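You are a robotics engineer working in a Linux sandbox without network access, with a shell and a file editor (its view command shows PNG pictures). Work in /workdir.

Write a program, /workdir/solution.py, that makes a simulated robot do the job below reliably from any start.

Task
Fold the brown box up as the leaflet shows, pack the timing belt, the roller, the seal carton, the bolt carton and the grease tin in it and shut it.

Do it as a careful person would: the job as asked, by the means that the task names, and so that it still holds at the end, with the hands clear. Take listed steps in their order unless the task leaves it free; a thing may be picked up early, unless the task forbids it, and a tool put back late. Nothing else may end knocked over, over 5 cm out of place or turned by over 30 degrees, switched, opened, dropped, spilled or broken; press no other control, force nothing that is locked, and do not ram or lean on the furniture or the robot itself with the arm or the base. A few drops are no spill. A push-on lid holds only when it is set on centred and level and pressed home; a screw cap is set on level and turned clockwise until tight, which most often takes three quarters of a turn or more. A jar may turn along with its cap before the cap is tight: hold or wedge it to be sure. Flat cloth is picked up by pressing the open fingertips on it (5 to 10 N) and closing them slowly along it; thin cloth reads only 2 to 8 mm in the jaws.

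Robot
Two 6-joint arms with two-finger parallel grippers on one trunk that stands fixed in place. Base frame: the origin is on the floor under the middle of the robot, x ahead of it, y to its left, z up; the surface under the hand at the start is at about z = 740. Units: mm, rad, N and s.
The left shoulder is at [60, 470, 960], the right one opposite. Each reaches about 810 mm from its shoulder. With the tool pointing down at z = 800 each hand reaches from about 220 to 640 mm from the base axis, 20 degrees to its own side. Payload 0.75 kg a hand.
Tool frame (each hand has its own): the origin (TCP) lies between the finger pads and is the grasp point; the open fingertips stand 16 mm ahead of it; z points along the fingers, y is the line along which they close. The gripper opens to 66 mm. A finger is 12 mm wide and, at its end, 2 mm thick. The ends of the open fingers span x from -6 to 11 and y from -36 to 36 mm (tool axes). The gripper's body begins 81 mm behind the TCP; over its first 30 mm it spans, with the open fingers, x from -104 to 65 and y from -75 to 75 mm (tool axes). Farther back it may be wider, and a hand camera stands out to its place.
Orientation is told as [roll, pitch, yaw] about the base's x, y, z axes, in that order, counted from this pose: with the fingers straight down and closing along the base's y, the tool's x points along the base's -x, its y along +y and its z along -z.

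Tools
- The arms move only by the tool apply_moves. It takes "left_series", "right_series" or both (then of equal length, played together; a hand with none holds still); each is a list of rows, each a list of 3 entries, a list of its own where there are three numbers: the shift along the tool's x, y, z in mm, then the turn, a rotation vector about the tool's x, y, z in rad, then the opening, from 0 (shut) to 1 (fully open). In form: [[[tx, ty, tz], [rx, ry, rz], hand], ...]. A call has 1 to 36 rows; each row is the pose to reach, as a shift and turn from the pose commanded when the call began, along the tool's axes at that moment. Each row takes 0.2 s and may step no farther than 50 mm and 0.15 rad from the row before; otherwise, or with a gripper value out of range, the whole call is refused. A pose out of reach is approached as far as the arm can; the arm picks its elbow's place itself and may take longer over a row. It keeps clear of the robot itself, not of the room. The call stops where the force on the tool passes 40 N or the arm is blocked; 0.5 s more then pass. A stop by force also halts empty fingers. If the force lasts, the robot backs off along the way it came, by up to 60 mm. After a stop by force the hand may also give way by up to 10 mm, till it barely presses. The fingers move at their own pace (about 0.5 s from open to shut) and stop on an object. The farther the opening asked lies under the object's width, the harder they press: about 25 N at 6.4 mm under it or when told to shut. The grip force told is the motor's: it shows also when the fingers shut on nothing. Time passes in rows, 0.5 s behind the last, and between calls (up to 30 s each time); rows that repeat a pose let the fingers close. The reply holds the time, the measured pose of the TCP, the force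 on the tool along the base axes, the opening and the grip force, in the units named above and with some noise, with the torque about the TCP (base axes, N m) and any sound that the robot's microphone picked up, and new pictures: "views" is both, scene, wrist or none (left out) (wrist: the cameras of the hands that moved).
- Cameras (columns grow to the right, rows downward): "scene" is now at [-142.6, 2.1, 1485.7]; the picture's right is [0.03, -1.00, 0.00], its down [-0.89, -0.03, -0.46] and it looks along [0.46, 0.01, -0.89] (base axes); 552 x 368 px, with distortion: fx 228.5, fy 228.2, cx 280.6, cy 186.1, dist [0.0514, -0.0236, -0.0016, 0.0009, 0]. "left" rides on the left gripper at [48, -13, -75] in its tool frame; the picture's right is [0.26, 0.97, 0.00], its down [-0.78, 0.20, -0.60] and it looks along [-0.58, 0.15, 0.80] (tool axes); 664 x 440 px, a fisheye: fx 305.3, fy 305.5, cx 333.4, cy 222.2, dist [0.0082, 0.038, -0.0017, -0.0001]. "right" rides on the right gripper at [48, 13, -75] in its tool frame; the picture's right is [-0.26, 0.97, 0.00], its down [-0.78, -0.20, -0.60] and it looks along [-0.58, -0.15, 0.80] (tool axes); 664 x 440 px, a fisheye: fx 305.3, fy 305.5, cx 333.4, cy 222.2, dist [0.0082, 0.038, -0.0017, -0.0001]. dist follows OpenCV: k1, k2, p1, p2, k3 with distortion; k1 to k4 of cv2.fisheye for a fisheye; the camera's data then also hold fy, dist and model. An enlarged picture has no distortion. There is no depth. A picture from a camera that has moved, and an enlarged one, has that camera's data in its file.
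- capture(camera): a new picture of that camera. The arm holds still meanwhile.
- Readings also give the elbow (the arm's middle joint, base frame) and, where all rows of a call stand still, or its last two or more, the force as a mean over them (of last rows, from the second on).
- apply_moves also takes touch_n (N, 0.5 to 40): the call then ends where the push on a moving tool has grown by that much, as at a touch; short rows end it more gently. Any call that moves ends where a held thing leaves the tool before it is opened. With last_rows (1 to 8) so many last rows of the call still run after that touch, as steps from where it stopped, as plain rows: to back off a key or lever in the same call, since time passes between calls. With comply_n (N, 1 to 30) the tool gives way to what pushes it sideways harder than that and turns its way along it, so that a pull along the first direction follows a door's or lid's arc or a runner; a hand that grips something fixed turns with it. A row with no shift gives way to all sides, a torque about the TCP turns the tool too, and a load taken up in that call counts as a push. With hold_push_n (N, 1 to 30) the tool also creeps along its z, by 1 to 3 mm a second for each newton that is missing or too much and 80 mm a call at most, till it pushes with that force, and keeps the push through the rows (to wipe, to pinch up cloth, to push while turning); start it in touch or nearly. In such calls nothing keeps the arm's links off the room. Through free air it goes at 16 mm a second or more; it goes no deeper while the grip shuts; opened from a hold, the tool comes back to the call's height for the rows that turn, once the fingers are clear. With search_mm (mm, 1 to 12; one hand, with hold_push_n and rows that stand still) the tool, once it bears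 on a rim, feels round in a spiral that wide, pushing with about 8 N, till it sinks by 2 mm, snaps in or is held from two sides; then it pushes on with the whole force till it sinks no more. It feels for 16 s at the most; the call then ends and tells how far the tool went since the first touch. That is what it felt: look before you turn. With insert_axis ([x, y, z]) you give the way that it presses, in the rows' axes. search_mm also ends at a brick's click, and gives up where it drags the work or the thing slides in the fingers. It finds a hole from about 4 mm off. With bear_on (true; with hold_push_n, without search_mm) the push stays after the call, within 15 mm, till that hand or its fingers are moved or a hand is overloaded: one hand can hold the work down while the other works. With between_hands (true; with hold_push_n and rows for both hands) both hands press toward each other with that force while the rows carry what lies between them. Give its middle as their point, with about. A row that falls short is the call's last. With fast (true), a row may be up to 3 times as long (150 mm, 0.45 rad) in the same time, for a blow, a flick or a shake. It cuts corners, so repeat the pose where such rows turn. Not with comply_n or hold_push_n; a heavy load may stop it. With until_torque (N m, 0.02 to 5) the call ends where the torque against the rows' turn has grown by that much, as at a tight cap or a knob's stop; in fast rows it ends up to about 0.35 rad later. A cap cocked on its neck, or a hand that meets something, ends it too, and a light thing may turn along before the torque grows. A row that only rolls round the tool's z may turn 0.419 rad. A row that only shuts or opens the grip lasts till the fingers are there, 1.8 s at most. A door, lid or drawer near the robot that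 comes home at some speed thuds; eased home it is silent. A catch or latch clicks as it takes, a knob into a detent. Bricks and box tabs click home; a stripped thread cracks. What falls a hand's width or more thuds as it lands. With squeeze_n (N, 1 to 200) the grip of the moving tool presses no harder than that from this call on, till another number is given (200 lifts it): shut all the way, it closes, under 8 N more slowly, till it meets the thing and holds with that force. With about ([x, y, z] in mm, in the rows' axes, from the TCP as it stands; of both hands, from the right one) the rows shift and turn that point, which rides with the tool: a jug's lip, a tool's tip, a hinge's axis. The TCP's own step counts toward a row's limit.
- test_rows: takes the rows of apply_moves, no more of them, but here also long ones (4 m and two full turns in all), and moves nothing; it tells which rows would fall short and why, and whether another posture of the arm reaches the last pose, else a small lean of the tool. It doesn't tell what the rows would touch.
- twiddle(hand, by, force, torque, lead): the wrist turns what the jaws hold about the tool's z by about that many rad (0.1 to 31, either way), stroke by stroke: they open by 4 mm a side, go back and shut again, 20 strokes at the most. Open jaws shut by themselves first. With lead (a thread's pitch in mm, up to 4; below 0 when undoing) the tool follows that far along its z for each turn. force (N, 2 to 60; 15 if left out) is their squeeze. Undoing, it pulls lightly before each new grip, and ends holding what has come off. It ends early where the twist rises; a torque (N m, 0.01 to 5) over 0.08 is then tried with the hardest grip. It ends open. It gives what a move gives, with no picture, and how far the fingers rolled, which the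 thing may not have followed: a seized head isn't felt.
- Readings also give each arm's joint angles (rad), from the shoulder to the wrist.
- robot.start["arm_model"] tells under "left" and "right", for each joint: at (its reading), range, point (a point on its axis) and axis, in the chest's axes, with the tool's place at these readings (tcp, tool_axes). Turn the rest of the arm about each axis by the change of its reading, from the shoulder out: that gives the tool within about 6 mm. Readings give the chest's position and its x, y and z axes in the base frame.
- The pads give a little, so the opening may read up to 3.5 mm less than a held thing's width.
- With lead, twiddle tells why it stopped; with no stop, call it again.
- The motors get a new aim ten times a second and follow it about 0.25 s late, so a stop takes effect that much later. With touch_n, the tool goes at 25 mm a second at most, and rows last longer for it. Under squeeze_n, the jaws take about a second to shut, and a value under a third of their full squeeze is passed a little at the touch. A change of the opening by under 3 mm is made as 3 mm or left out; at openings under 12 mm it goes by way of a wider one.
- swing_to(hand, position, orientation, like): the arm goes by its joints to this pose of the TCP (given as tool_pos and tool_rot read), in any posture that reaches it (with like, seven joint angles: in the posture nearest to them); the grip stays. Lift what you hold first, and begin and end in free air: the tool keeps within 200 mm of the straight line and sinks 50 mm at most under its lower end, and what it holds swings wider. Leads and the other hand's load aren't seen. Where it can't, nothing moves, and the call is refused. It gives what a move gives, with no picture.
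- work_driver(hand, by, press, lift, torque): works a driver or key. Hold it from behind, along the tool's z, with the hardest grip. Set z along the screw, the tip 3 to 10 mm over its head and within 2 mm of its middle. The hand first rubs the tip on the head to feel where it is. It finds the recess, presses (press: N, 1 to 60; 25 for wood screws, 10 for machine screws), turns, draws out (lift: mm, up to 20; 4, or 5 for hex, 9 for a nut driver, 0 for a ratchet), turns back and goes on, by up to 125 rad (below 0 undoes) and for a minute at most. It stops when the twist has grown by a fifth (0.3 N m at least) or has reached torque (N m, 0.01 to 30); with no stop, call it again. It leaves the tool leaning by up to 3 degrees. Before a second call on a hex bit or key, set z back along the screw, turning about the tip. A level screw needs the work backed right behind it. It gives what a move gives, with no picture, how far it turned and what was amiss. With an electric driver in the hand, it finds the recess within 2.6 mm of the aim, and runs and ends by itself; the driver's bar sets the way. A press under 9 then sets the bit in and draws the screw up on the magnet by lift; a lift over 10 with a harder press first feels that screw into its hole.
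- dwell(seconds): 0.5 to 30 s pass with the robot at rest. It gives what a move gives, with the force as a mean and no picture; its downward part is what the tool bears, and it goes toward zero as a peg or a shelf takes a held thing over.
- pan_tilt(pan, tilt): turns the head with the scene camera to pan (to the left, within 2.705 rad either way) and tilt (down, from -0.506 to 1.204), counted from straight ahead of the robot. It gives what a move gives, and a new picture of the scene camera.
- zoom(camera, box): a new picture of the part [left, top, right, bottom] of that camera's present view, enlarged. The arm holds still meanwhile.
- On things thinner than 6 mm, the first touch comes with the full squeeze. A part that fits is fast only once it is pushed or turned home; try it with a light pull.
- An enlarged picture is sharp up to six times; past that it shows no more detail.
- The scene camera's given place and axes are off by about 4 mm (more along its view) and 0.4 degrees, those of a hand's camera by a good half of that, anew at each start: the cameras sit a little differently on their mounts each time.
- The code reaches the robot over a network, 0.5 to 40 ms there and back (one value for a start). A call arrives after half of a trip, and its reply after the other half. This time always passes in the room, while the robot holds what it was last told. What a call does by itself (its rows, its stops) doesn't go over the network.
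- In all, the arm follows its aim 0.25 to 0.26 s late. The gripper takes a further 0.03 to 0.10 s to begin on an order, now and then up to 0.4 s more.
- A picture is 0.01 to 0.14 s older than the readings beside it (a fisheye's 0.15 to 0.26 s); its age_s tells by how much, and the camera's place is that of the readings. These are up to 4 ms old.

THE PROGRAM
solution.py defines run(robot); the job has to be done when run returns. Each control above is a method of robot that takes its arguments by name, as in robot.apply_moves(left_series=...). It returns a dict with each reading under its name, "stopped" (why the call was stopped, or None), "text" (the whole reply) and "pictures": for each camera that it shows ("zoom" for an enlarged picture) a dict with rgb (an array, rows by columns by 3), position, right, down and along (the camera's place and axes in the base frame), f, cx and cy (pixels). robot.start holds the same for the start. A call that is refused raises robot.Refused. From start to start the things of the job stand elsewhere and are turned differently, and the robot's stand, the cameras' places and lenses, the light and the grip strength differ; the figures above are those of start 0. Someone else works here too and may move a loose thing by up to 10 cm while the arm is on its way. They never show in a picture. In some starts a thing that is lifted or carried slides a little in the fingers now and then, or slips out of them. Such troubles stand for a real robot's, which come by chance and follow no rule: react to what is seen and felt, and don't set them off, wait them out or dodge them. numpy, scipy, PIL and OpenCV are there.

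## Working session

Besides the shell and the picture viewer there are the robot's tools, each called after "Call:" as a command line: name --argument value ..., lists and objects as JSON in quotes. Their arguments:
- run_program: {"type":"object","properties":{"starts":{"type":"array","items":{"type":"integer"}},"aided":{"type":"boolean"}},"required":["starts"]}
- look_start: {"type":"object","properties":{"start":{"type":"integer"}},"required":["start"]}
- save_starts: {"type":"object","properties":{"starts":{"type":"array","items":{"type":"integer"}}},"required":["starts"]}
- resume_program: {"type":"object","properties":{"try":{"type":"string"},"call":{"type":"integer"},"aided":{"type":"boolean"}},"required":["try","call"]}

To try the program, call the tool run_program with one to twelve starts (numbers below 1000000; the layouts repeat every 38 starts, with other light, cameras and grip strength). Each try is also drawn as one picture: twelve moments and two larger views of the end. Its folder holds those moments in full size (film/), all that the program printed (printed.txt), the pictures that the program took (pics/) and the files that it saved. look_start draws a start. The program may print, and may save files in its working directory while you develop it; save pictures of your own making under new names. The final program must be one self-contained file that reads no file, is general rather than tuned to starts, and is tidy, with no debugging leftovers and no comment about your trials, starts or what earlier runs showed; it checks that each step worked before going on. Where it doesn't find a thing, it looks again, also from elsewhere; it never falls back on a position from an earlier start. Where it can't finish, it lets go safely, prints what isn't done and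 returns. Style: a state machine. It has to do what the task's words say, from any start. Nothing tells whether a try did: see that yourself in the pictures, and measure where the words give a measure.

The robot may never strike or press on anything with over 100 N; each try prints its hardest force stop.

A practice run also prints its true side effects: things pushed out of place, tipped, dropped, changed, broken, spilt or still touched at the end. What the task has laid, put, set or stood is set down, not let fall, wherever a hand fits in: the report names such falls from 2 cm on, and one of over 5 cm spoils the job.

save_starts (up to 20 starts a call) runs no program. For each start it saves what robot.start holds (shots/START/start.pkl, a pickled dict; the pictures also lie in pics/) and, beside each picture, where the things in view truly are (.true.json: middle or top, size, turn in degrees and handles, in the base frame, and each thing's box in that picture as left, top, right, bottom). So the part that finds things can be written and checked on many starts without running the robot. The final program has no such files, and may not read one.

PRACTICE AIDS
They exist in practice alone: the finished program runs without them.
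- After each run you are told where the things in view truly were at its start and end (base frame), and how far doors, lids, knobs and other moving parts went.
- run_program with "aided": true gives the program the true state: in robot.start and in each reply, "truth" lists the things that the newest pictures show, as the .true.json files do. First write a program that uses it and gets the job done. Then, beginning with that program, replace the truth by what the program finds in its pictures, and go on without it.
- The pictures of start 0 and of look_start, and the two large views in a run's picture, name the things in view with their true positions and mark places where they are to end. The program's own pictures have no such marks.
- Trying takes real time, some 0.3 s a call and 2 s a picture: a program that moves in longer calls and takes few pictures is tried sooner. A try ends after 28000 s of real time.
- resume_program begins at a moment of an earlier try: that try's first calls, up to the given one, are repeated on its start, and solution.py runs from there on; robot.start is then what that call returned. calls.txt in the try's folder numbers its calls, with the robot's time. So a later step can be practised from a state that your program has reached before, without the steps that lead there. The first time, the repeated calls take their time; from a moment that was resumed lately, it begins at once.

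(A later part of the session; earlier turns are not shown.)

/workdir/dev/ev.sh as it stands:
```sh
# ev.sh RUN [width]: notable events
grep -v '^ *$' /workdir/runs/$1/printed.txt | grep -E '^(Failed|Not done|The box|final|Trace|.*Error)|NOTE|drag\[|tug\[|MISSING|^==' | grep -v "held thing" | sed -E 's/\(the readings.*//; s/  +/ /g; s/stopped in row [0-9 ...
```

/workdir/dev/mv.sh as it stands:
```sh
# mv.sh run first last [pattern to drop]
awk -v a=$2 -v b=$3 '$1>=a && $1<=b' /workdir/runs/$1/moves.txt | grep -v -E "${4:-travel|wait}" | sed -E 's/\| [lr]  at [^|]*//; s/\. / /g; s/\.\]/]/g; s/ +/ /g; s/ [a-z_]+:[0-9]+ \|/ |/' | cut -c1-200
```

Call:
run_program --starts '[17,20,21,22,23,24,25,8,9,13]' --aided true

```text
start 17: the program ran to its end; ended at 2147 s after 1092 calls; force stops 4, the hardest at 47 N; side effects: none; picture: runs/121_start17/film.png
truly, at the start (base frame, mm): brown box middle [475.0, -14.0, 741.0], turned 8.0 degrees; timing belt middle [567.0, -311.0, 753.0], turned 85.0 degrees; brown box inside top [475.0, -12.0, 743.0], turned 8.0 degrees; roller middle [438.0, -391.0, 753.0], turned -54.0 degrees; seal carton middle [588.0, 481.0, 751.0], turned -112.0 degrees; bolt carton middle [431.0, 410.0, 752.0], turned 42.0 degrees; grease tin middle [657.0, 404.0, 752.0], turned 23.0 degrees; brown box lid flap middle [427.0, 315.0, 741.0], turned to 0.0 degrees (shut 90.0, open 0.0); brown box left side middle [351.0, -32.0, 741.0], turned to 0.0 degrees (shut 90.0, open 0.0); brown box left front ear middle [368.0, -148.0, 741.0], turned to -0.0 degrees (shut 90.0, open 0.0); brown box lid middle [442.0, 210.0, 741.0], turned to 0.0 degrees (shut 90.0, open 0.0); brown box right lid wing middle [556.0, 230.0,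 741.0], turned to 0.0 degrees (shut 90.0, open 0.0); brown box left back ear middle [334.0, 82.0, 741.0], turned to 0.0 degrees (shut 90.0, open 0.0); brown box front wall middle [492.0, -128.0, 741.0], turned to -0.0 degrees (shut 90.0, open 0.0); brown box wall top middle [496.0, -155.0, 741.0], turned to -0.0 degrees (shut 90.0, open 0.0); brown box left lid wing middle [327.0, 197.0, 741.0], turned to 0.0 degrees (shut 90.0, open 0.0)
truly, at the end (base frame, mm): brown box middle [374.0, -29.0, 741.0], turned -1.0 degrees; timing belt middle [315.0, -19.0, 756.0], turned 87.0 degrees; brown box inside top [374.0, -27.0, 743.0], turned -1.0 degrees; vice jaw middle [283.0, -680.0, 950.0], slid to -0.0 (shut 0.0, open 80.0); vice screw bar middle [208.0, -680.0, 926.0], turned to -0.0 degrees (shut 0.0, open 200.0)
truly, parts that move: brown box lid flap turns from 90 (shut) to 0 (open) degrees: 0 at the start, 0 to 111.2 on the way, 86.8 at the end; brown box left side turns from 90 (shut) to 0 (open) degrees: 0 at the start, 0 to 156.8 on the way, 89.5 at the end; brown box left front ear turns from 90 (shut) to 0 (open) degrees: -0 at the start, -65.3 to 145.5 on the way, 89.6 at the end; brown box lid turns from 90 (shut) to 0 (open) degrees: 0 at the start, -0.4 to 92.8 on the way, 92.8 at the end; brown box right lid wing turns from 90 (shut) to 0 (open) degrees: 0 at the start, 0 to 161.8 on the way, 87.9 at the end; brown box left back ear turns from 90 (shut) to 0 (open) degrees: 0 at the start, -65.3 to 160.4 on the way, 89.4 at the end; brown box front wall turns from 90 (shut) to 0 (open) degrees: -0 at the start, -0.2 to 90.7 on the way, 89.4 at the end; brown box wall top turns from 90 (shut) to 0 (open) degrees: -0 at the start, -0 to 98.2 on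 the way, 92.6 at the end

start 20: the program ran to its end; ended at 1708 s after 910 calls; force stops 0; side effects: none; picture: runs/121_start20/film.png
truly, at the start (base frame, mm): brown box middle [301.0, -110.0, 741.0], turned -14.0 degrees; timing belt middle [615.0, -427.0, 753.0], turned 69.0 degrees; brown box inside top [301.0, -109.0, 743.0], turned -14.0 degrees; roller middle [379.0, -412.0, 753.0], turned -108.0 degrees; seal carton middle [325.0, 339.0, 751.0], turned 176.0 degrees; bolt carton middle [471.0, 265.0, 752.0], turned -140.0 degrees; grease tin middle [699.0, 256.0, 752.0], turned -107.0 degrees; brown box right side middle [423.0, -142.0, 741.0], turned to 0.0 degrees (shut 90.0, open 0.0); brown box right front ear middle [393.0, -255.0, 741.0], turned to -0.0 degrees (shut 90.0, open 0.0); brown box front wall middle [272.0, -223.0, 741.0], turned to -0.0 degrees (shut 90.0, open 0.0); brown box wall top middle [265.0, -249.0, 741.0], turned to -0.0 degrees (shut 90.0, open 0.0); brown box lid middle [357.0, 109.0, 741.0], turned to 0.0 degrees (shut 90.0, open 0.0); brown box right back ear middle [451.0, -30.0, 741.0], turned to 0.0 degrees (shut 90.0, open 0.0); brown box inner wall middle [259.0, -275.0, 741.0], turned to 0.0 degrees (shut 90.0, open 0.0); brown box left lid wing middle [246.0, 141.0, 741.0], turned to 0.0 degrees (shut 90.0, open 0.0); brown box back wall middle [330.0, 2.0, 741.0], turned to -0.0 degrees (shut 90.0, open 0.0)
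truly, at the end (base frame, mm): brown box middle [382.0, -23.0, 741.0], turned 1.0 degrees; timing belt middle [326.0, -20.0, 756.0], turned 91.0 degrees; brown box inside top [382.0, -22.0, 743.0], turned 1.0 degrees; seal carton middle [382.0, 16.0, 754.0], turned -90.0 degrees; vice jaw middle [183.0, -830.0, 950.0], slid to -0.0 (shut 0.0, open 80.0); scrap tray middle [425.0, 660.0, 753.0], turned -90.0 degrees
truly, parts that move: brown box right side turns from 90 (shut) to 0 (open) degrees: 0 at the start, 0 to 160.2 on the way, 89.9 at the end; brown box right front ear turns from 90 (shut) to 0 (open) degrees: -0 at the start, -75.8 to 145.9 on the way, 89.6 at the end; brown box front wall turns from 90 (shut) to 0 (open) degrees: -0 at the start, -0.2 to 90.7 on the way, 89.4 at the end; brown box wall top turns from 90 (shut) to 0 (open) degrees: -0 at the start, -0 to 97.8 on the way, 92.5 at the end; brown box lid turns from 90 (shut) to 0 (open) degrees: 0 at the start, -0.4 to 92.8 on the way, 92.8 at the end; brown box right back ear turns from 90 (shut) to 0 (open) degrees: 0 at the start, -75.8 to 158.6 on the way, 89.4 at the end; brown box inner wall turns from 90 (shut) to 0 (open) degrees: 0 at the start, 0 to 109.9 on the way, 86.6 at the end; brown box left lid wing turns from 90 (shut) to 0 (open) degrees: 0 at the start, 0 to 162 on the way, 89.4 at the end

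start 21: the program ran to its end; ended at 1644 s after 880 calls; force stops 0; side effects: none; picture: runs/121_start21/film.png
truly, at the start (base frame, mm): brown box middle [429.0, -123.0, 741.0], turned 25.0 degrees; timing belt middle [637.0, -443.0, 753.0], turned 146.0 degrees; brown box inside top [428.0, -122.0, 743.0], turned 25.0 degrees; roller middle [296.0, -400.0, 753.0], turned -13.0 degrees; seal carton middle [421.0, 302.0, 751.0], turned 39.0 degrees; bolt carton middle [514.0, 274.0, 752.0], turned -144.0 degrees; grease tin middle [715.0, 287.0, 752.0], turned -15.0 degrees; brown box lid middle [334.0, 82.0, 741.0], turned to 0.0 degrees (shut 90.0, open 0.0); brown box lid flap middle [289.0, 179.0, 741.0], turned to 0.0 degrees (shut 90.0, open 0.0); brown box right lid wing middle [437.0, 134.0, 741.0], turned to 0.0 degrees (shut 90.0, open 0.0); brown box left lid wing middle [227.0, 37.0, 741.0], turned to 0.0 degrees (shut 90.0, open 0.0); brown box back wall middle [380.0, -18.0, 741.0], turned to -0.0 degrees (shut 90.0, open 0.0); brown box left side middle [314.0, -176.0, 741.0], turned to 0.0 degrees (shut 90.0, open 0.0); brown box left front ear middle [364.0, -282.0, 741.0], turned to -0.0 degrees (shut 90.0, open 0.0); brown box front wall middle [477.0, -228.0, 741.0], turned to -0.0 degrees (shut 90.0, open 0.0); brown box right back ear middle [494.0, 34.0, 741.0], turned to 0.0 degrees (shut 90.0, open 0.0)
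truly, at the end (base frame, mm): brown box middle [375.0, -21.0, 741.0], turned 1.0 degrees; timing belt middle [323.0, -20.0, 756.0], turned -89.0 degrees; brown box inside top [375.0, -19.0, 743.0], turned 1.0 degrees; seal carton middle [380.0, 16.0, 754.0], turned -179.0 degrees; vice jaw middle [233.0, -830.0, 950.0], slid to -0.0 (shut 0.0, open 80.0); vice screw bar middle [158.0, -830.0, 926.0], turned to -0.0 degrees (shut 0.0, open 200.0); scrap tray middle [475.0, 660.0, 753.0], turned -90.0 degrees
truly, parts that move: brown box lid turns from 90 (shut) to 0 (open) degrees: 0 at the start, -0.3 to 92.9 on the way, 92.9 at the end; brown box lid flap turns from 90 (shut) to 0 (open) degrees: 0 at the start, 0 to 119.2 on the way, 86.7 at the end; brown box right lid wing turns from 90 (shut) to 0 (open) degrees: 0 at the start, 0 to 160.8 on the way, 89.8 at the end; brown box left lid wing turns from 90 (shut) to 0 (open) degrees: 0 at the start, 0 to 160.8 on the way, 89.8 at the end; brown box back wall turns from 90 (shut) to 0 (open) degrees: -0 at the start, -0.2 to 90.5 on the way, 87.4 at the end; brown box left side turns from 90 (shut) to 0 (open) degrees: 0 at the start, 0 to 158.5 on the way, 89.5 at the end; brown box left front ear turns from 90 (shut) to 0 (open) degrees: -0 at the start, -70.4 to 148.8 on the way, 89.6 at the end; brown box front wall turns from 90 (shut) to 0 (open) degrees: -0 at the start, -0.2 to 90.6 on the way, 89.4 at the end

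start 22: the program ran to its end; ended at 1651 s after 880 calls; force stops 0; side effects: none; picture: runs/121_start22/film.png
truly, at the start (base frame, mm): brown box middle [482.0, -4.0, 741.0], turned -12.0 degrees; timing belt middle [644.0, -331.0, 753.0], turned 160.0 degrees; brown box inside top [482.0, -2.0, 743.0], turned -12.0 degrees; roller middle [364.0, -315.0, 753.0], turned -45.0 degrees; seal carton middle [511.0, 508.0, 751.0], turned -134.0 degrees; bolt carton middle [445.0, 362.0, 752.0], turned -119.0 degrees; grease tin middle [611.0, 397.0, 752.0], turned -66.0 degrees; brown box left lid wing middle [417.0, 245.0, 741.0], turned to 0.0 degrees (shut 90.0, open 0.0); brown box left back ear middle [383.0, 135.0, 741.0], turned to 0.0 degrees (shut 90.0, open 0.0); brown box lid middle [529.0, 217.0, 741.0], turned to 0.0 degrees (shut 90.0, open 0.0); brown box back wall middle [506.0, 109.0, 741.0], turned to -0.0 degrees (shut 90.0, open 0.0); brown box lid flap middle [551.0, 321.0, 741.0], turned to 0.0 degrees (shut 90.0, open 0.0); brown box left front ear middle [335.0, -93.0, 741.0], turned to -0.0 degrees (shut 90.0, open 0.0); brown box left side middle [359.0, 22.0, 741.0], turned to 0.0 degrees (shut 90.0, open 0.0); brown box right lid wing middle [643.0, 196.0, 741.0], turned to 0.0 degrees (shut 90.0, open 0.0); brown box front wall middle [458.0, -117.0, 741.0], turned to -0.0 degrees (shut 90.0, open 0.0)
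truly, at the end (base frame, mm): brown box middle [377.0, -18.0, 741.0], turned 0.0 degrees; timing belt middle [320.0, -13.0, 756.0], turned -89.0 degrees; brown box inside top [377.0, -16.0, 743.0], turned 0.0 degrees; vice jaw middle [283.0, -730.0, 950.0], slid to -0.0 (shut 0.0, open 80.0); vice screw bar middle [208.0, -730.0, 926.0], turned to -0.0 degrees (shut 0.0, open 200.0)
truly, parts that move: brown box left lid wing turns from 90 (shut) to 0 (open) degrees: 0 at the start, 0 to 160.7 on the way, 89.3 at the end; brown box left back ear turns from 90 (shut) to 0 (open) degrees: 0 at the start, -68.8 to 156.3 on the way, 89.4 at the end; brown box lid turns from 90 (shut) to 0 (open) degrees: 0 at the start, -0.3 to 92.7 on the way, 92.7 at the end; brown box back wall turns from 90 (shut) to 0 (open) degrees: -0 at the start, -0.2 to 90.5 on the way, 87.3 at the end; brown box lid flap turns from 90 (shut) to 0 (open) degrees: 0 at the start, 0 to 108.5 on the way, 86.8 at the end; brown box left front ear turns from 90 (shut) to 0 (open) degrees: -0 at the start, -68.8 to 147.2 on the way, 89.6 at the end; brown box left side turns from 90 (shut) to 0 (open) degrees: 0 at the start, 0 to 158.2 on the way, 90.1 at the end; brown box right lid wing turns from 90 (shut) to 0 (open) degrees: 0 at the start, 0 to 164.8 on the way, 87.8 at the end

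start 23: the program ran to its end; ended at 1749 s after 924 calls; force stops 0; side effects: none; picture: runs/121_start23/film.png
truly, at the start (base frame, mm): brown box middle [440.0, 3.0, 741.0], turned 4.0 degrees; timing belt middle [516.0, -339.0, 753.0], turned 76.0 degrees; brown box inside top [440.0, 4.0, 743.0], turned 4.0 degrees; roller middle [605.0, -318.0, 753.0], turned 121.0 degrees; seal carton middle [320.0, 528.0, 751.0], turned 10.0 degrees; bolt carton middle [766.0, 384.0, 752.0], turned 44.0 degrees; grease tin middle [666.0, 448.0, 752.0], turned 56.0 degrees; brown box lid flap middle [417.0, 334.0, 741.0], turned to 0.0 degrees (shut 90.0, open 0.0); brown box lid middle [425.0, 228.0, 741.0], turned to 0.0 degrees (shut 90.0, open 0.0); brown box left lid wing middle [309.0, 224.0, 741.0], turned to 0.0 degrees (shut 90.0, open 0.0); brown box right lid wing middle [540.0, 240.0, 741.0], turned to 0.0 degrees (shut 90.0, open 0.0); brown box left side middle [315.0, -6.0, 741.0], turned to 0.0 degrees (shut 90.0, open 0.0); brown box left front ear middle [323.0, -123.0, 741.0], turned to -0.0 degrees (shut 90.0, open 0.0); brown box back wall middle [432.0, 118.0, 741.0], turned to -0.0 degrees (shut 90.0, open 0.0); brown box left back ear middle [307.0, 109.0, 741.0], turned to 0.0 degrees (shut 90.0, open 0.0); brown box right back ear middle [557.0, 126.0, 741.0], turned to 0.0 degrees (shut 90.0, open 0.0)
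truly, at the end (base frame, mm): brown box middle [382.0, -21.0, 741.0], turned 1.0 degrees; timing belt middle [328.0, -18.0, 756.0], turned 90.0 degrees; brown box inside top [382.0, -19.0, 743.0], turned 1.0 degrees; vice jaw middle [283.0, -680.0, 950.0], slid to -0.0 (shut 0.0, open 80.0); vice screw bar middle [208.0, -680.0, 926.0], turned to -0.0 degrees (shut 0.0, open 200.0)
truly, parts that move: brown box lid flap turns from 90 (shut) to 0 (open) degrees: 0 at the start, 0 to 111.3 on the way, 86.9 at the end; brown box lid turns from 90 (shut) to 0 (open) degrees: 0 at the start, -0.3 to 92.7 on the way, 92.7 at the end; brown box left lid wing turns from 90 (shut) to 0 (open) degrees: 0 at the start, 0 to 161.4 on the way, 88.6 at the end; brown box right lid wing turns from 90 (shut) to 0 (open) degrees: 0 at the start, 0 to 158.9 on the way, 89.2 at the end; brown box left side turns from 90 (shut) to 0 (open) degrees: 0 at the start, 0 to 157.9 on the way, 89.6 at the end; brown box left front ear turns from 90 (shut) to 0 (open) degrees: -0 at the start, -68.7 to 148.1 on the way, 89.6 at the end; brown box back wall turns from 90 (shut) to 0 (open) degrees: -0 at the start, -0.2 to 90.5 on the way, 87.3 at the end; brown box left back ear turns from 90 (shut) to 0 (open) degrees: 0 at the start, -68.6 to 159 on the way, 89.4 at the end

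start 24: the program ran to its end; ended at 1681 s after 888 calls; force stops 0; side effects: none; picture: runs/121_start24/film.png
truly, at the start (base frame, mm): brown box middle [309.0, -85.0, 741.0], turned -23.0 degrees; timing belt middle [425.0, -370.0, 753.0], turned 26.0 degrees; brown box inside top [310.0, -83.0, 743.0], turned -23.0 degrees; roller middle [393.0, -485.0, 753.0], turned -64.0 degrees; seal carton middle [313.0, 342.0, 751.0], turned 4.0 degrees; bolt carton middle [484.0, 385.0, 752.0], turned 175.0 degrees; grease tin middle [623.0, 253.0, 752.0], turned -175.0 degrees; brown box right side middle [425.0, -134.0, 741.0], turned to 0.0 degrees (shut 90.0, open 0.0); brown box right front ear middle [379.0, -242.0, 741.0], turned to -0.0 degrees (shut 90.0, open 0.0); brown box lid middle [397.0, 124.0, 741.0], turned to 0.0 degrees (shut 90.0, open 0.0); brown box left lid wing middle [292.0, 172.0, 741.0], turned to 0.0 degrees (shut 90.0, open 0.0); brown box back wall middle [354.0, 22.0, 741.0], turned to -0.0 degrees (shut 90.0, open 0.0); brown box front wall middle [264.0, -191.0, 741.0], turned to -0.0 degrees (shut 90.0, open 0.0); brown box left back ear middle [239.0, 70.0, 741.0], turned to 0.0 degrees (shut 90.0, open 0.0); brown box wall top middle [253.0, -217.0, 741.0], turned to -0.0 degrees (shut 90.0, open 0.0); brown box inner wall middle [243.0, -241.0, 741.0], turned to 0.0 degrees (shut 90.0, open 0.0)
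truly, at the end (base frame, mm): brown box middle [380.0, -25.0, 741.0], turned 0.0 degrees; timing belt middle [325.0, -21.0, 756.0], turned 91.0 degrees; brown box inside top [380.0, -23.0, 743.0], turned 0.0 degrees; seal carton middle [383.0, 14.0, 754.0], turned 180.0 degrees; vice jaw middle [183.0, -780.0, 950.0], slid to -0.0 (shut 0.0, open 80.0); vice screw bar middle [108.0, -780.0, 926.0], turned to -0.0 degrees (shut 0.0, open 200.0); scrap tray middle [425.0, 710.0, 753.0], turned -90.0 degrees
truly, parts that move: brown box right side turns from 90 (shut) to 0 (open) degrees: 0 at the start, 0 to 160.1 on the way, 90.1 at the end; brown box right front ear turns from 90 (shut) to 0 (open) degrees: -0 at the start, -75.7 to 146.5 on the way, 89.6 at the end; brown box lid turns from 90 (shut) to 0 (open) degrees: 0 at the start, -1 to 92.8 on the way, 92.8 at the end; brown box left lid wing turns from 90 (shut) to 0 (open) degrees: 0 at the start, 0 to 161.3 on the way, 89.5 at the end; brown box back wall turns from 90 (shut) to 0 (open) degrees: -0 at the start, -0.2 to 90.5 on the way, 87.4 at the end; brown box front wall turns from 90 (shut) to 0 (open) degrees: -0 at the start, -0.2 to 90.6 on the way, 89.4 at the end; brown box left back ear turns from 90 (shut) to 0 (open) degrees: 0 at the start, -73.8 to 159.9 on the way, 89.4 at the end; brown box wall top turns from 90 (shut) to 0 (open) degrees: -0 at the start, -0 to 98.1 on the way, 92.8 at the end

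start 25: the program ran to its end; ended at 1687 s after 905 calls; force stops 1, the hardest at 40 N; side effects: none; picture: runs/121_start25/film.png
truly, at the start (base frame, mm): brown box middle [374.0, -213.0, 741.0], turned -7.0 degrees; timing belt middle [560.0, -484.0, 753.0], turned -148.0 degrees; brown box inside top [374.0, -211.0, 743.0], turned -7.0 degrees; roller middle [357.0, -438.0, 753.0], turned -145.0 degrees; seal carton middle [600.0, 130.0, 751.0], turned -18.0 degrees; bolt carton middle [432.0, 269.0, 752.0], turned 15.0 degrees; grease tin middle [294.0, 265.0, 752.0], turned -24.0 degrees; brown box lid middle [400.0, 12.0, 741.0], turned to 0.0 degrees (shut 90.0, open 0.0); brown box left lid wing middle [286.0, 29.0, 741.0], turned to 0.0 degrees (shut 90.0, open 0.0); brown box back wall middle [388.0, -98.0, 741.0], turned to -0.0 degrees (shut 90.0, open 0.0); brown box left back ear middle [263.0, -84.0, 741.0], turned to 0.0 degrees (shut 90.0, open 0.0); brown box lid flap middle [413.0, 117.0, 741.0], turned to 0.0 degrees (shut 90.0, open 0.0); brown box front wall middle [361.0, -328.0, 741.0], turned to -0.0 degrees (shut 90.0, open 0.0); brown box wall top middle [357.0, -355.0, 741.0], turned to -0.0 degrees (shut 90.0, open 0.0); brown box inner wall middle [354.0, -382.0, 741.0], turned to 0.0 degrees (shut 90.0, open 0.0); brown box right lid wing middle [516.0, 2.0, 741.0], turned to 0.0 degrees (shut 90.0, open 0.0)
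truly, at the end (base frame, mm): brown box middle [374.0, -28.0, 741.0], turned 1.0 degrees; timing belt middle [320.0, -21.0, 756.0], turned -88.0 degrees; brown box inside top [374.0, -26.0, 743.0], turned 1.0 degrees; roller middle [437.0, -54.0, 756.0], turned -54.0 degrees; seal carton middle [377.0, 11.0, 754.0], turned 1.0 degrees; bolt carton middle [378.0, -61.0, 755.0], turned 91.0 degrees; grease tin middle [436.0, 14.0, 755.0], turned 156.0 degrees; scrap tray middle [475.0, 610.0, 753.0], turned -90.0 degrees; brown box lid flap middle [370.0, 157.0, 950.0], turned to 57.5 degrees (shut 90.0, open 0.0); vice jaw middle [233.0, -880.0, 950.0], slid to -0.0 (shut 0.0, open 80.0); vice screw bar middle [158.0, -880.0, 926.0], turned to -0.0 degrees (shut 0.0, open 200.0); brown box left lid wing middle [274.0, 115.0, 865.0], turned to 88.8 degrees (shut 90.0, open 0.0); brown box lid middle [371.0, 133.0, 855.0], turned to 20.7 degrees (shut 90.0, open 0.0)
truly, parts that move: brown box lid turns from 90 (shut) to 0 (open) degrees: 0 at the start, -0.3 to 41.8 on the way, 20.7 at the end; brown box left lid wing turns from 90 (shut) to 0 (open) degrees: 0 at the start, 0 to 155.9 on the way, 88.8 at the end; brown box back wall turns from 90 (shut) to 0 (open) degrees: -0 at the start, -0.2 to 90.8 on the way, 52.8 at the end; brown box left back ear turns from 90 (shut) to 0 (open) degrees: 0 at the start, -73.4 to 157.2 on the way, 88.7 at the end; brown box lid flap turns from 90 (shut) to 0 (open) degrees: 0 at the start, 0 to 121.4 on the way, 57.5 at the end; brown box front wall turns from 90 (shut) to 0 (open) degrees: -0 at the start, -1.1 to 90.3 on the way, 89.4 at the end; brown box wall top turns from 90 (shut) to 0 (open) degrees: -0 at the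 start, -0 to 94.2 on the way, 90.1 at the end; brown box inner wall turns from 90 (shut) to 0 (open) degrees: 0 at the start, 0 to 116.4 on the way, 89.1 at the end

start 8: the program ran to its end; ended at 1635 s after 877 calls; force stops 0; side effects: none; picture: runs/121_start8/film.png
truly, at the start (base frame, mm): brown box middle [440.0, -31.0, 741.0], turned 21.0 degrees; timing belt middle [650.0, -291.0, 753.0], turned 123.0 degrees; brown box inside top [439.0, -29.0, 743.0], turned 21.0 degrees; roller middle [338.0, -337.0, 753.0], turned 136.0 degrees; seal carton middle [572.0, 373.0, 751.0], turned -51.0 degrees; bolt carton middle [411.0, 435.0, 752.0], turned -66.0 degrees; grease tin middle [702.0, 471.0, 752.0], turned 134.0 degrees; brown box left side middle [322.0, -75.0, 741.0], turned to 0.0 degrees (shut 90.0, open 0.0); brown box left front ear middle [364.0, -185.0, 741.0], turned to -0.0 degrees (shut 90.0, open 0.0); brown box left back ear middle [282.0, 33.0, 741.0], turned to 0.0 degrees (shut 90.0, open 0.0); brown box front wall middle [481.0, -139.0, 741.0], turned to -0.0 degrees (shut 90.0, open 0.0); brown box back wall middle [399.0, 78.0, 741.0], turned to -0.0 degrees (shut 90.0, open 0.0); brown box wall top middle [490.0, -165.0, 741.0], turned to -0.0 degrees (shut 90.0, open 0.0); brown box lid middle [360.0, 181.0, 741.0], turned to 0.0 degrees (shut 90.0, open 0.0); brown box inner wall middle [500.0, -190.0, 741.0], turned to 0.0 degrees (shut 90.0, open 0.0); brown box lid flap middle [323.0, 280.0, 741.0], turned to 0.0 degrees (shut 90.0, open 0.0)
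truly, at the end (base frame, mm): brown box middle [383.0, -14.0, 741.0], turned 0.0 degrees; timing belt middle [325.0, -11.0, 756.0], turned 90.0 degrees; brown box inside top [383.0, -13.0, 743.0], turned 0.0 degrees; seal carton middle [388.0, 23.0, 754.0], turned -91.0 degrees; vice jaw middle [283.0, -680.0, 950.0], slid to -0.0 (shut 0.0, open 80.0); vice screw bar middle [208.0, -680.0, 926.0], turned to -0.0 degrees (shut 0.0, open 200.0)
truly, parts that move: brown box left side turns from 90 (shut) to 0 (open) degrees: 0 at the start, 0 to 158.3 on the way, 89.9 at the end; brown box left front ear turns from 90 (shut) to 0 (open) degrees: -0 at the start, -68.9 to 147.5 on the way, 89.6 at the end; brown box left back ear turns from 90 (shut) to 0 (open) degrees: 0 at the start, -68.9 to 157.3 on the way, 89.4 at the end; brown box front wall turns from 90 (shut) to 0 (open) degrees: -0 at the start, -0.2 to 90.7 on the way, 89.4 at the end; brown box back wall turns from 90 (shut) to 0 (open) degrees: -0 at the start, -0.2 to 90.5 on the way, 87.4 at the end; brown box wall top turns from 90 (shut) to 0 (open) degrees: -0 at the start, -0.1 to 98.3 on the way, 92.8 at the end; brown box lid turns from 90 (shut) to 0 (open) degrees: 0 at the start, -1.2 to 92.9 on the way, 92.9 at the end; brown box inner wall turns from 90 (shut) to 0 (open) degrees: 0 at the start, -0.4 to 109.5 on the way, 86.3 at the end

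start 9: the program ran to its end; ended at 1867 s after 998 calls; force stops 0; side effects: none; picture: runs/121_start9/film.png
truly, at the start (base frame, mm): brown box middle [424.0, -45.0, 741.0], turned 24.0 degrees; timing belt middle [679.0, -362.0, 753.0], turned 136.0 degrees; brown box inside top [423.0, -44.0, 743.0], turned 24.0 degrees; roller middle [486.0, -381.0, 753.0], turned 6.0 degrees; seal carton middle [325.0, 376.0, 751.0], turned -63.0 degrees; bolt carton middle [467.0, 343.0, 752.0], turned -101.0 degrees; grease tin middle [560.0, 255.0, 752.0], turned -109.0 degrees; brown box left front ear middle [357.0, -203.0, 741.0], turned to -0.0 degrees (shut 90.0, open 0.0); brown box front wall middle [471.0, -151.0, 741.0], turned to -0.0 degrees (shut 90.0, open 0.0); brown box wall top middle [482.0, -176.0, 741.0], turned to -0.0 degrees (shut 90.0, open 0.0); brown box left side middle [309.0, -96.0, 741.0], turned to 0.0 degrees (shut 90.0, open 0.0); brown box inner wall middle [493.0, -201.0, 741.0], turned to -0.0 degrees (shut 90.0, open 0.0); brown box lid middle [332.0, 162.0, 741.0], turned to -0.0 degrees (shut 90.0, open 0.0); brown box right lid wing middle [437.0, 212.0, 741.0], turned to 0.0 degrees (shut 90.0, open 0.0); brown box back wall middle [377.0, 61.0, 741.0], turned to -0.0 degrees (shut 90.0, open 0.0); brown box lid flap middle [289.0, 259.0, 741.0], turned to 0.0 degrees (shut 90.0, open 0.0)
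truly, at the end (base frame, mm): brown box middle [388.0, -16.0, 741.0], turned 0.0 degrees; timing belt middle [337.0, -11.0, 756.0], turned -91.0 degrees; brown box inside top [388.0, -14.0, 743.0], turned 0.0 degrees; vice jaw middle [283.0, -780.0, 950.0], slid to -0.0 (shut 0.0, open 80.0); vice screw bar middle [208.0, -780.0, 926.0], turned to -0.0 degrees (shut 0.0, open 200.0); scrap tray middle [525.0, 710.0, 753.0], turned -90.0 degrees
truly, parts that move: brown box left front ear turns from 90 (shut) to 0 (open) degrees: -0 at the start, -64.8 to 145.5 on the way, 89.6 at the end; brown box front wall turns from 90 (shut) to 0 (open) degrees: -0 at the start, -0.2 to 90.7 on the way, 89.4 at the end; brown box wall top turns from 90 (shut) to 0 (open) degrees: -0 at the start, -0.1 to 97.8 on the way, 92.6 at the end; brown box left side turns from 90 (shut) to 0 (open) degrees: 0 at the start, 0 to 156.4 on the way, 89.5 at the end; brown box inner wall turns from 90 (shut) to 0 (open) degrees: -0 at the start, -0.1 to 109.7 on the way, 86.5 at the end; brown box lid turns from 90 (shut) to 0 (open) degrees: -0 at the start, -0.4 to 93.2 on the way, 93.2 at the end; brown box right lid wing turns from 90 (shut) to 0 (open) degrees: 0 at the start, 0 to 162.9 on the way, 91.3 at the end; brown box back wall turns from 90 (shut) to 0 (open) degrees: -0 at the start, -0.2 to 90.5 on the way, 87.4 at the end

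start 13: the program ran to its end; ended at 1730 s after 926 calls; force stops 1, the hardest at 40 N; side effects: none; picture: runs/121_start13/film.png
truly, at the start (base frame, mm): brown box middle [442.0, -35.0, 741.0], turned 11.0 degrees; timing belt middle [571.0, -476.0, 753.0], turned 46.0 degrees; brown box inside top [442.0, -34.0, 743.0], turned 11.0 degrees; roller middle [442.0, -368.0, 753.0], turned -108.0 degrees; seal carton middle [327.0, 390.0, 751.0], turned -64.0 degrees; bolt carton middle [462.0, 466.0, 752.0], turned 13.0 degrees; grease tin middle [612.0, 274.0, 752.0], turned -44.0 degrees; brown box left lid wing middle [284.0, 167.0, 741.0], turned to 0.0 degrees (shut 90.0, open 0.0); brown box lid middle [398.0, 187.0, 741.0], turned to 0.0 degrees (shut 90.0, open 0.0); brown box left back ear middle [296.0, 53.0, 741.0], turned to 0.0 degrees (shut 90.0, open 0.0); brown box back wall middle [419.0, 78.0, 741.0], turned to -0.0 degrees (shut 90.0, open 0.0); brown box left side middle [319.0, -60.0, 741.0], turned to 0.0 degrees (shut 90.0, open 0.0); brown box lid flap middle [377.0, 291.0, 741.0], turned to 0.0 degrees (shut 90.0, open 0.0); brown box left front ear middle [342.0, -175.0, 741.0], turned to -0.0 degrees (shut 90.0, open 0.0); brown box right lid wing middle [511.0, 212.0, 741.0], turned to 0.0 degrees (shut 90.0, open 0.0); brown box right back ear middle [543.0, 102.0, 741.0], turned to 0.0 degrees (shut 90.0, open 0.0)
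truly, at the end (base frame, mm): brown box middle [374.0, -27.0, 741.0], turned 0.0 degrees; brown box inside top [374.0, -25.0, 743.0], turned 0.0 degrees; vice jaw middle [233.0, -780.0, 950.0], slid to -0.0 (shut 0.0, open 80.0); vice screw bar middle [158.0, -780.0, 926.0], turned to -0.0 degrees (shut 0.0, open 200.0); scrap tray middle [475.0, 710.0, 753.0], turned -90.0 degrees
truly, parts that move: brown box left lid wing turns from 90 (shut) to 0 (open) degrees: 0 at the start, 0 to 159.1 on the way, 88.6 at the end; brown box lid turns from 90 (shut) to 0 (open) degrees: 0 at the start, -0.3 to 93.2 on the way, 93.2 at the end; brown box left back ear turns from 90 (shut) to 0 (open) degrees: 0 at the start, -71.1 to 157 on the way, 89.4 at the end; brown box back wall turns from 90 (shut) to 0 (open) degrees: -0 at the start, -0.2 to 90.5 on the way, 87.4 at the end; brown box left side turns from 90 (shut) to 0 (open) degrees: 0 at the start, 0 to 158.9 on the way, 90.5 at the end; brown box lid flap turns from 90 (shut) to 0 (open) degrees: 0 at the start, 0 to 111.6 on the way, 86.5 at the end; brown box left front ear turns from 90 (shut) to 0 (open) degrees: -0 at the start, -71.1 to 145.1 on the way, 89.6 at the end; brown box right lid wing turns from 90 (shut) to 0 (open) degrees: 0 at the start, 0 to 161.7 on the way, 87.9 at the end
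```

```bash
cd /workdir; for s in 17 20 21 22 23 24 25 8 9 13; do echo "#### $s"; sh dev/ev.sh 121_start$s 150 | grep -v "drag\[\|heard: click\|^final" | awk '/^==/{h=$0; next} {if(h!=""){print h; h=""} print}' | head -30; done
```

```text
#### 17
== raise the near wing @556 t=1055:
 NOTE[608] (left hand): the force on the tool passed its limit at 42 N pinch:1263 raise_flap:1324 wing:1944
Failed to raise the near wing: a move was stopped: (left hand): the force on the tool passed its limit at 42 N 
== raise the near wing @613 t=1194:
 NOTE[652] (left hand): the force on the tool passed its limit at 47 N pinch:1255 raise_flap:1324 wing:1944
Failed to raise the near wing: a move was stopped: (left hand): the force on the tool passed its limit at 47 N 
== raise the near wing @657 t=1296:
 NOTE[673] (left hand): the force on the tool passed its limit at 40 N pinch:1263 raise_flap:1324 wing:1944
Failed to raise the near wing: a move was stopped: (left hand): the force on the tool passed its limit at 40 N 
== raise the near wing @678 t=1346:
 NOTE[777] (left hand): the force on the tool passed its limit at 40 N pinch:1263 raise_flap:1324 wing:1944
Failed to raise the near wing: a move was stopped: (left hand): the force on the tool passed its limit at 40 N 
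== shut the box @1063 t=2087:
The box is folded, packed and shut.
#### 20
== shut the box @881 t=1648:
The box is folded, packed and shut.
#### 21
== shut the box @851 t=1584:
The box is folded, packed and shut.
#### 22
== shut the box @851 t=1591:
The box is folded, packed and shut.
#### 23
== raise the far side @57 t=104:
Failed to raise the far side: the timing belt is not in the fingers.
== pack the roller @705 t=1349:
Failed to pack the roller: a part slipped out of the fingers.
== pack the roller @720 t=1374:
Failed to pack the roller: a part slipped out of the fingers.
== pack the bolt carton @779 t=1462:
 tug[787] [767.5 379.2 740. ]
 tug[796] [686.6 344.8 740. ]
== shut the box @895 t=1690:
The box is folded, packed and shut.
#### 24
== raise the far side @57 t=106:
Failed to raise the far side: the seal carton is not in the fingers.
== shut the box @859 t=1621:
The box is folded, packed and shut.
#### 25
== raise the near side @165 t=299:
Failed to raise the near side: the seal carton is not in the fingers.
== lock the front wall @442 t=837:
 NOTE[451] (left hand): the force on the tool passed its limit at 40 N drag:1194 bring:1850 prepare:1858
Failed to lock the front wall: a move was stopped: (left hand): the force on the tool passed its limit at 40 N 
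== pack the seal carton @747 t=1404:
 tug[755] [683. 138.4 740. ]
== shut the box @875 t=1626:
The box is folded, packed and shut.
#### 8
== pack the timing belt @664 t=1280:
 tug[672] [ 646.2 -291.7 740. ]
== pack the roller @695 t=1328:
Failed to pack the roller: the roller is not in the fingers.
== shut the box @848 t=1576:
The box is folded, packed and shut.
#### 9
== raise the far side @57 t=103:
Failed to raise the far side: the roller is not in the fingers.
== pack the bolt carton @855 t=1606:
Failed to pack the bolt carton: a part slipped out of the fingers.
== pack the bolt carton @870 t=1624:
 spot s bolt carton MISSING ([426.0, 408.0, 752.0], 0)
== shut the box @969 t=1807:
The box is folded, packed and shut.
#### 13
== raise the near side @163 t=302:
 NOTE[171] (right hand): the force on the tool passed its limit at 40 N drag:1194 bring:1850 prepare:1858
Failed to raise the near side: a move was stopped: (right hand): the force on the tool passed its limit at 40 N 
== pack the timing belt @702 t=1343:
Failed to pack the timing belt: a part slipped out of the fingers.
== pack the bolt carton @782 t=1458:
Failed to pack the bolt carton: a part slipped out of the fingers.
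== pack the bolt carton @797 t=1480:
 spot s bolt carton MISSING ([510.0, 359.0, 752.0], 0)
== shut the box @897 t=1671:
The box is folded, packed and shut.
```

```bash
cd /workdir; grep -A30 "== raise the lid" runs/121_start25/printed.txt | cut -c1-190; sh dev/mv.sh 121_start25 875 905 | cut -c1-200;  ls runs/121_start25/pics | tail -8
```

```text
== raise the lid @call 822 t=1522
  look75[823] s q=0.99 at [377.4 -19.8  -0. ] err [ 7.  -8.6 -1.1] bw=1/0 l=-1/-0
  steady[828] w=2.1 fw=89 wt=92 iw=87 fs=91 ffe=90 ns=90 nfe=90 nbe=87
  look76[829] s q=0.99 at [376.7 -19.9  -0.1] err [ 6.9 -8.5 -1.1] bw=1/0 l=-1/-0
  look77[832] l q=0.99 at [376.6 -20.   -0.3] err [ 7.  -8.4 -1.2]
  look78[857] l q=0.99 at [376.6 -20.3  -0.1] err [ 7.  -8.5 -1.1] nw=89/89
  lift_lid[864] w=26.2 fw=89 wt=92 iw=87 flap=52 ffe=90 ns=90 nfe=90 nbe=89 nw=89
  look79[866] s q=0.99 at [376.8 -20.8  -0.3] err [ 7.2 -8.4 -1.2] bw=18/18 l=3/7
  swing_lid[869] w=0.0 fw=89 wt=92 iw=87 l=14 flap=52 fwg=88 ns=90 nfe=90 nw=89
  look80[874] s q=0.99 at [376.7 -21.1  -0.2] err [ 7.1 -8.7 -1.1] bw=38/38 l=4/4
== shut the box @call 875 t=1626
  look81[876] s q=0.99 at [376.7 -21.1  -0.2] err [ 7.1 -8.7 -1.1] bw=38/38 l=4/4
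  swing_lid[879] w=0.0 bw=91 l=42 flap=52 fs=89 fbe=98 fwg=79 ns=90 nbe=97 nw=89
  look82[880] s q=0.97 at [380.6 -31.2  -0.2] err [  7.8 -10.8  -0.6] l=42/42 fbe=86/98 fwg=88/79 nbe=90/97
  tuck_flap[900] w=48.1 fw=89 wt=90 iw=89 bw=53 l=21 fbe=88 fwg=78 nbe=89 nw=89
  look83[905] s q=0.73 at [381.3 -36.   -0.2] err [ 7.1 -8.4 -1.5] bw=90/53 l=87/21 flap=69/58 fwg=88/78
The box is folded, packed and shut.
final l=21 flap=58 nw=89
                                                                                                                                                                                              
878 swing_lid:1477 | l* at [377 7 79] err [ 9.1 -10.8 44.1] push [-0 -1 -2] F [-4 7 29] w 0.0/0 g 25 # wt=92 bw=91 l=41 flap=52 fs=91 fbe=92 fwg=86 nbe=91 nw=89
882 descend:517 tuck_flap:1496 | r* at [ 380 -106 140] err [2.6 1.6 4.5] push [0 0 0] F [ 1 -2 4] w 47.9/48 g 0 # wt=90 iw=89 bw=91 l=42 flap=105 fbe=98 fwg=78 nbe=97 nw=89
883 descend:517 tuck_flap:1496 | r* at [ 378 -107 121] err [3.1 1.3 2.7] push [0 0 0] F [ 2 -2 4] w 47.9/48 g 0 # fw=89 wt=90 iw=89 bw=91 l=42 flap=112 fbe=98 fwg=78 nw=89
884 descend:517 tuck_flap:1496 | r* at [ 378 -107 107] err [3.1 0.7 3.7] push [0 0 0] F [ 0 -0 5] w 47.7/48 g 0 # fw=89 wt=90 iw=89 bw=91 l=42 flap=116 ffe=90 fwg=77 nw=89
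885 tuck_flap:1497 | r* at [ 377 -106 91] err [ 3.9 -0.3 1.9] push [ 0 0 -1] F [ 0 -1 4] w 47.7/48 g 0 # fw=89 wt=90 iw=89 bw=91 l=42 flap=121 ffe=90 fwg=77 nw=89
886 tuck_flap:1500 | l* at [381 75 83] err [2.2 0.3 2.7] push [0 0 0] F [ 3 -2 -2] w 0.0/0 g 25 
887 descend:517 tuck_flap:1501 | l* at [381 75 68] err [1.3 1.7 2.3] push [0 0 0] F [-0 1 2] w 0.0/0 g 25 
888 descend:517 tuck_flap:1501 | l* at [380 73 51] err [0.6 0.3 2.7] push [0 0 0] F [-0 1 1] w 0.0/0 g 25 
889 tuck_flap:1502 | l* at [380 66 35] err [-0.7 1.6 0.6] push [-0 -2 0] F [-2 4 1] w 0.0/0 g 25 
890 gets_to:1507 tuck_flap:1514 | l* at [380 66 35] err [-2.3 -0.5 0.8] push [-0 -3 0] F [-2 3 1] w 0.0/0 g 25 | r* at [ 377 -104 88] err [-0 3.8 0.5] push [ 0 1 -1] F [3 4 0] w 48.1/48 g 0 # fw=89 wt
891 gets_to:1507 tuck_flap:1514 | l* at [380 66 35] err [-3.2 -3 1.1] push [-0 -5 0] F [-3 4 2] w 0.0/0 g 25 | r* at [379 -99 85] err [-3 8.3 1.8] push [ 0 3 -1] F [ 3 3 -0] w 48.1/48 g 0 # fw=89 wt=9
892 gets_to:1507 tuck_flap:1514 | l* at [380 66 35] err [-3.2 -3.2 0.9] push [-0 -6 0] F [-1 6 1] w 0.0/0 g 25 | r* at [381 -90 82] err [-4.8 9.9 4.3] push [ 0 4 -1] F [-3 -3 3] w 48.1/48 g 0 # fw=89 
893 gets_to:1507 tuck_flap:1516 | l* at [380 66 35] err [-3.3 -3.5 0.8] push [-0 -7 0] F [-2 6 0] w 0.0/0 g 25 | r* at [383 -94 71] err [-6.3 13.1 5.9] push [ 0 5 -1] F [ 0 -1 4] w 48.1/48 g 0 # fw=89
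894 gets_to:1507 tuck_flap:1517 | l* at [380 66 35] err [-3.3 -3.7 0.6] push [-0 -7 0] F [-1 6 1] w 0.0/0 g 25 | r* at [385 -96 62] err [-5.5 12.5 5.7] push [ 0 5 -1] F [-1 -2 4] w 48.1/48 g 0 # fw=89
895 gets_to:1507 tuck_flap:1517 | l* at [380 66 35] err [-2.3 -4 1.4] push [-0 -3 0] F [-0 2 2] w 0.0/0 g 25 | r* at [ 385 -102 58] err [-1.7 5.2 0.1] push [ 0 1 -1] F [-3 -3 1] w 47.9/48 g 0 # fw=89 
896 gets_to:1507 tuck_flap:1522 | l* at [380 66 35] err [ 0.7 -1.4 1.3] push [-0 -2 0] F [0 1 0] w 0.0/0 g 25 | r* at [ 384 -105 54] err [-0.2 3.3 -0.4] push [ 0 0 -2] F [-3 -2 2] w 47.9/48 g 0 # fw=8
897 gets_to:1507 tuck_flap:1522 | l* at [380 66 35] err [ 0.7 -1.4 1.3] push [-0 -2 0] F [-1 2 1] w 0.0/0 g 25 | r* at [ 383 -102 50] err [1 1.5 2.1] push [ 0 0 -4] F [-3 -3 7] w 48.3/48 g 0 # fw=89 w
898 gets_to:1507 tuck_flap:1522 | l* at [380 66 35] err [ 0.6 -1.3 1.1] push [-0 -2 0] F [-1 2 1] w 0.0/0 g 24 | r* at [ 381 -101 50] err [ 2.3 -0.3 2.1] push [ 0 0 -6] F [-3 -4 9] w 48.3/48 g 1 # fw=
899 shift:496 tuck_flap:1523 | r* at [ 384 -101 132] err [ 0.5 0.6 -2 ] push [0 0 0] F [ 1 0 -2] w 48.1/48 g 0 # fw=89 wt=90 iw=89 bw=83 l=22 flap=58 ffe=90 fbe=89 nbe=89
900 tuck_flap:1524 | l* at [381 95 47] err [-0 0.8 1.4] push [0 0 0] F [ 2 -2 -4] w 0.0/0 g 25 # fw=89 wt=90 iw=89 bw=53 l=21 fbe=88 fwg=78 nbe=89 nw=89
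939_zoom.json
939_zoom.png
943_zoom.json
943_zoom.png
967_zoom.json
967_zoom.png
968_zoom.json
968_zoom.png
```

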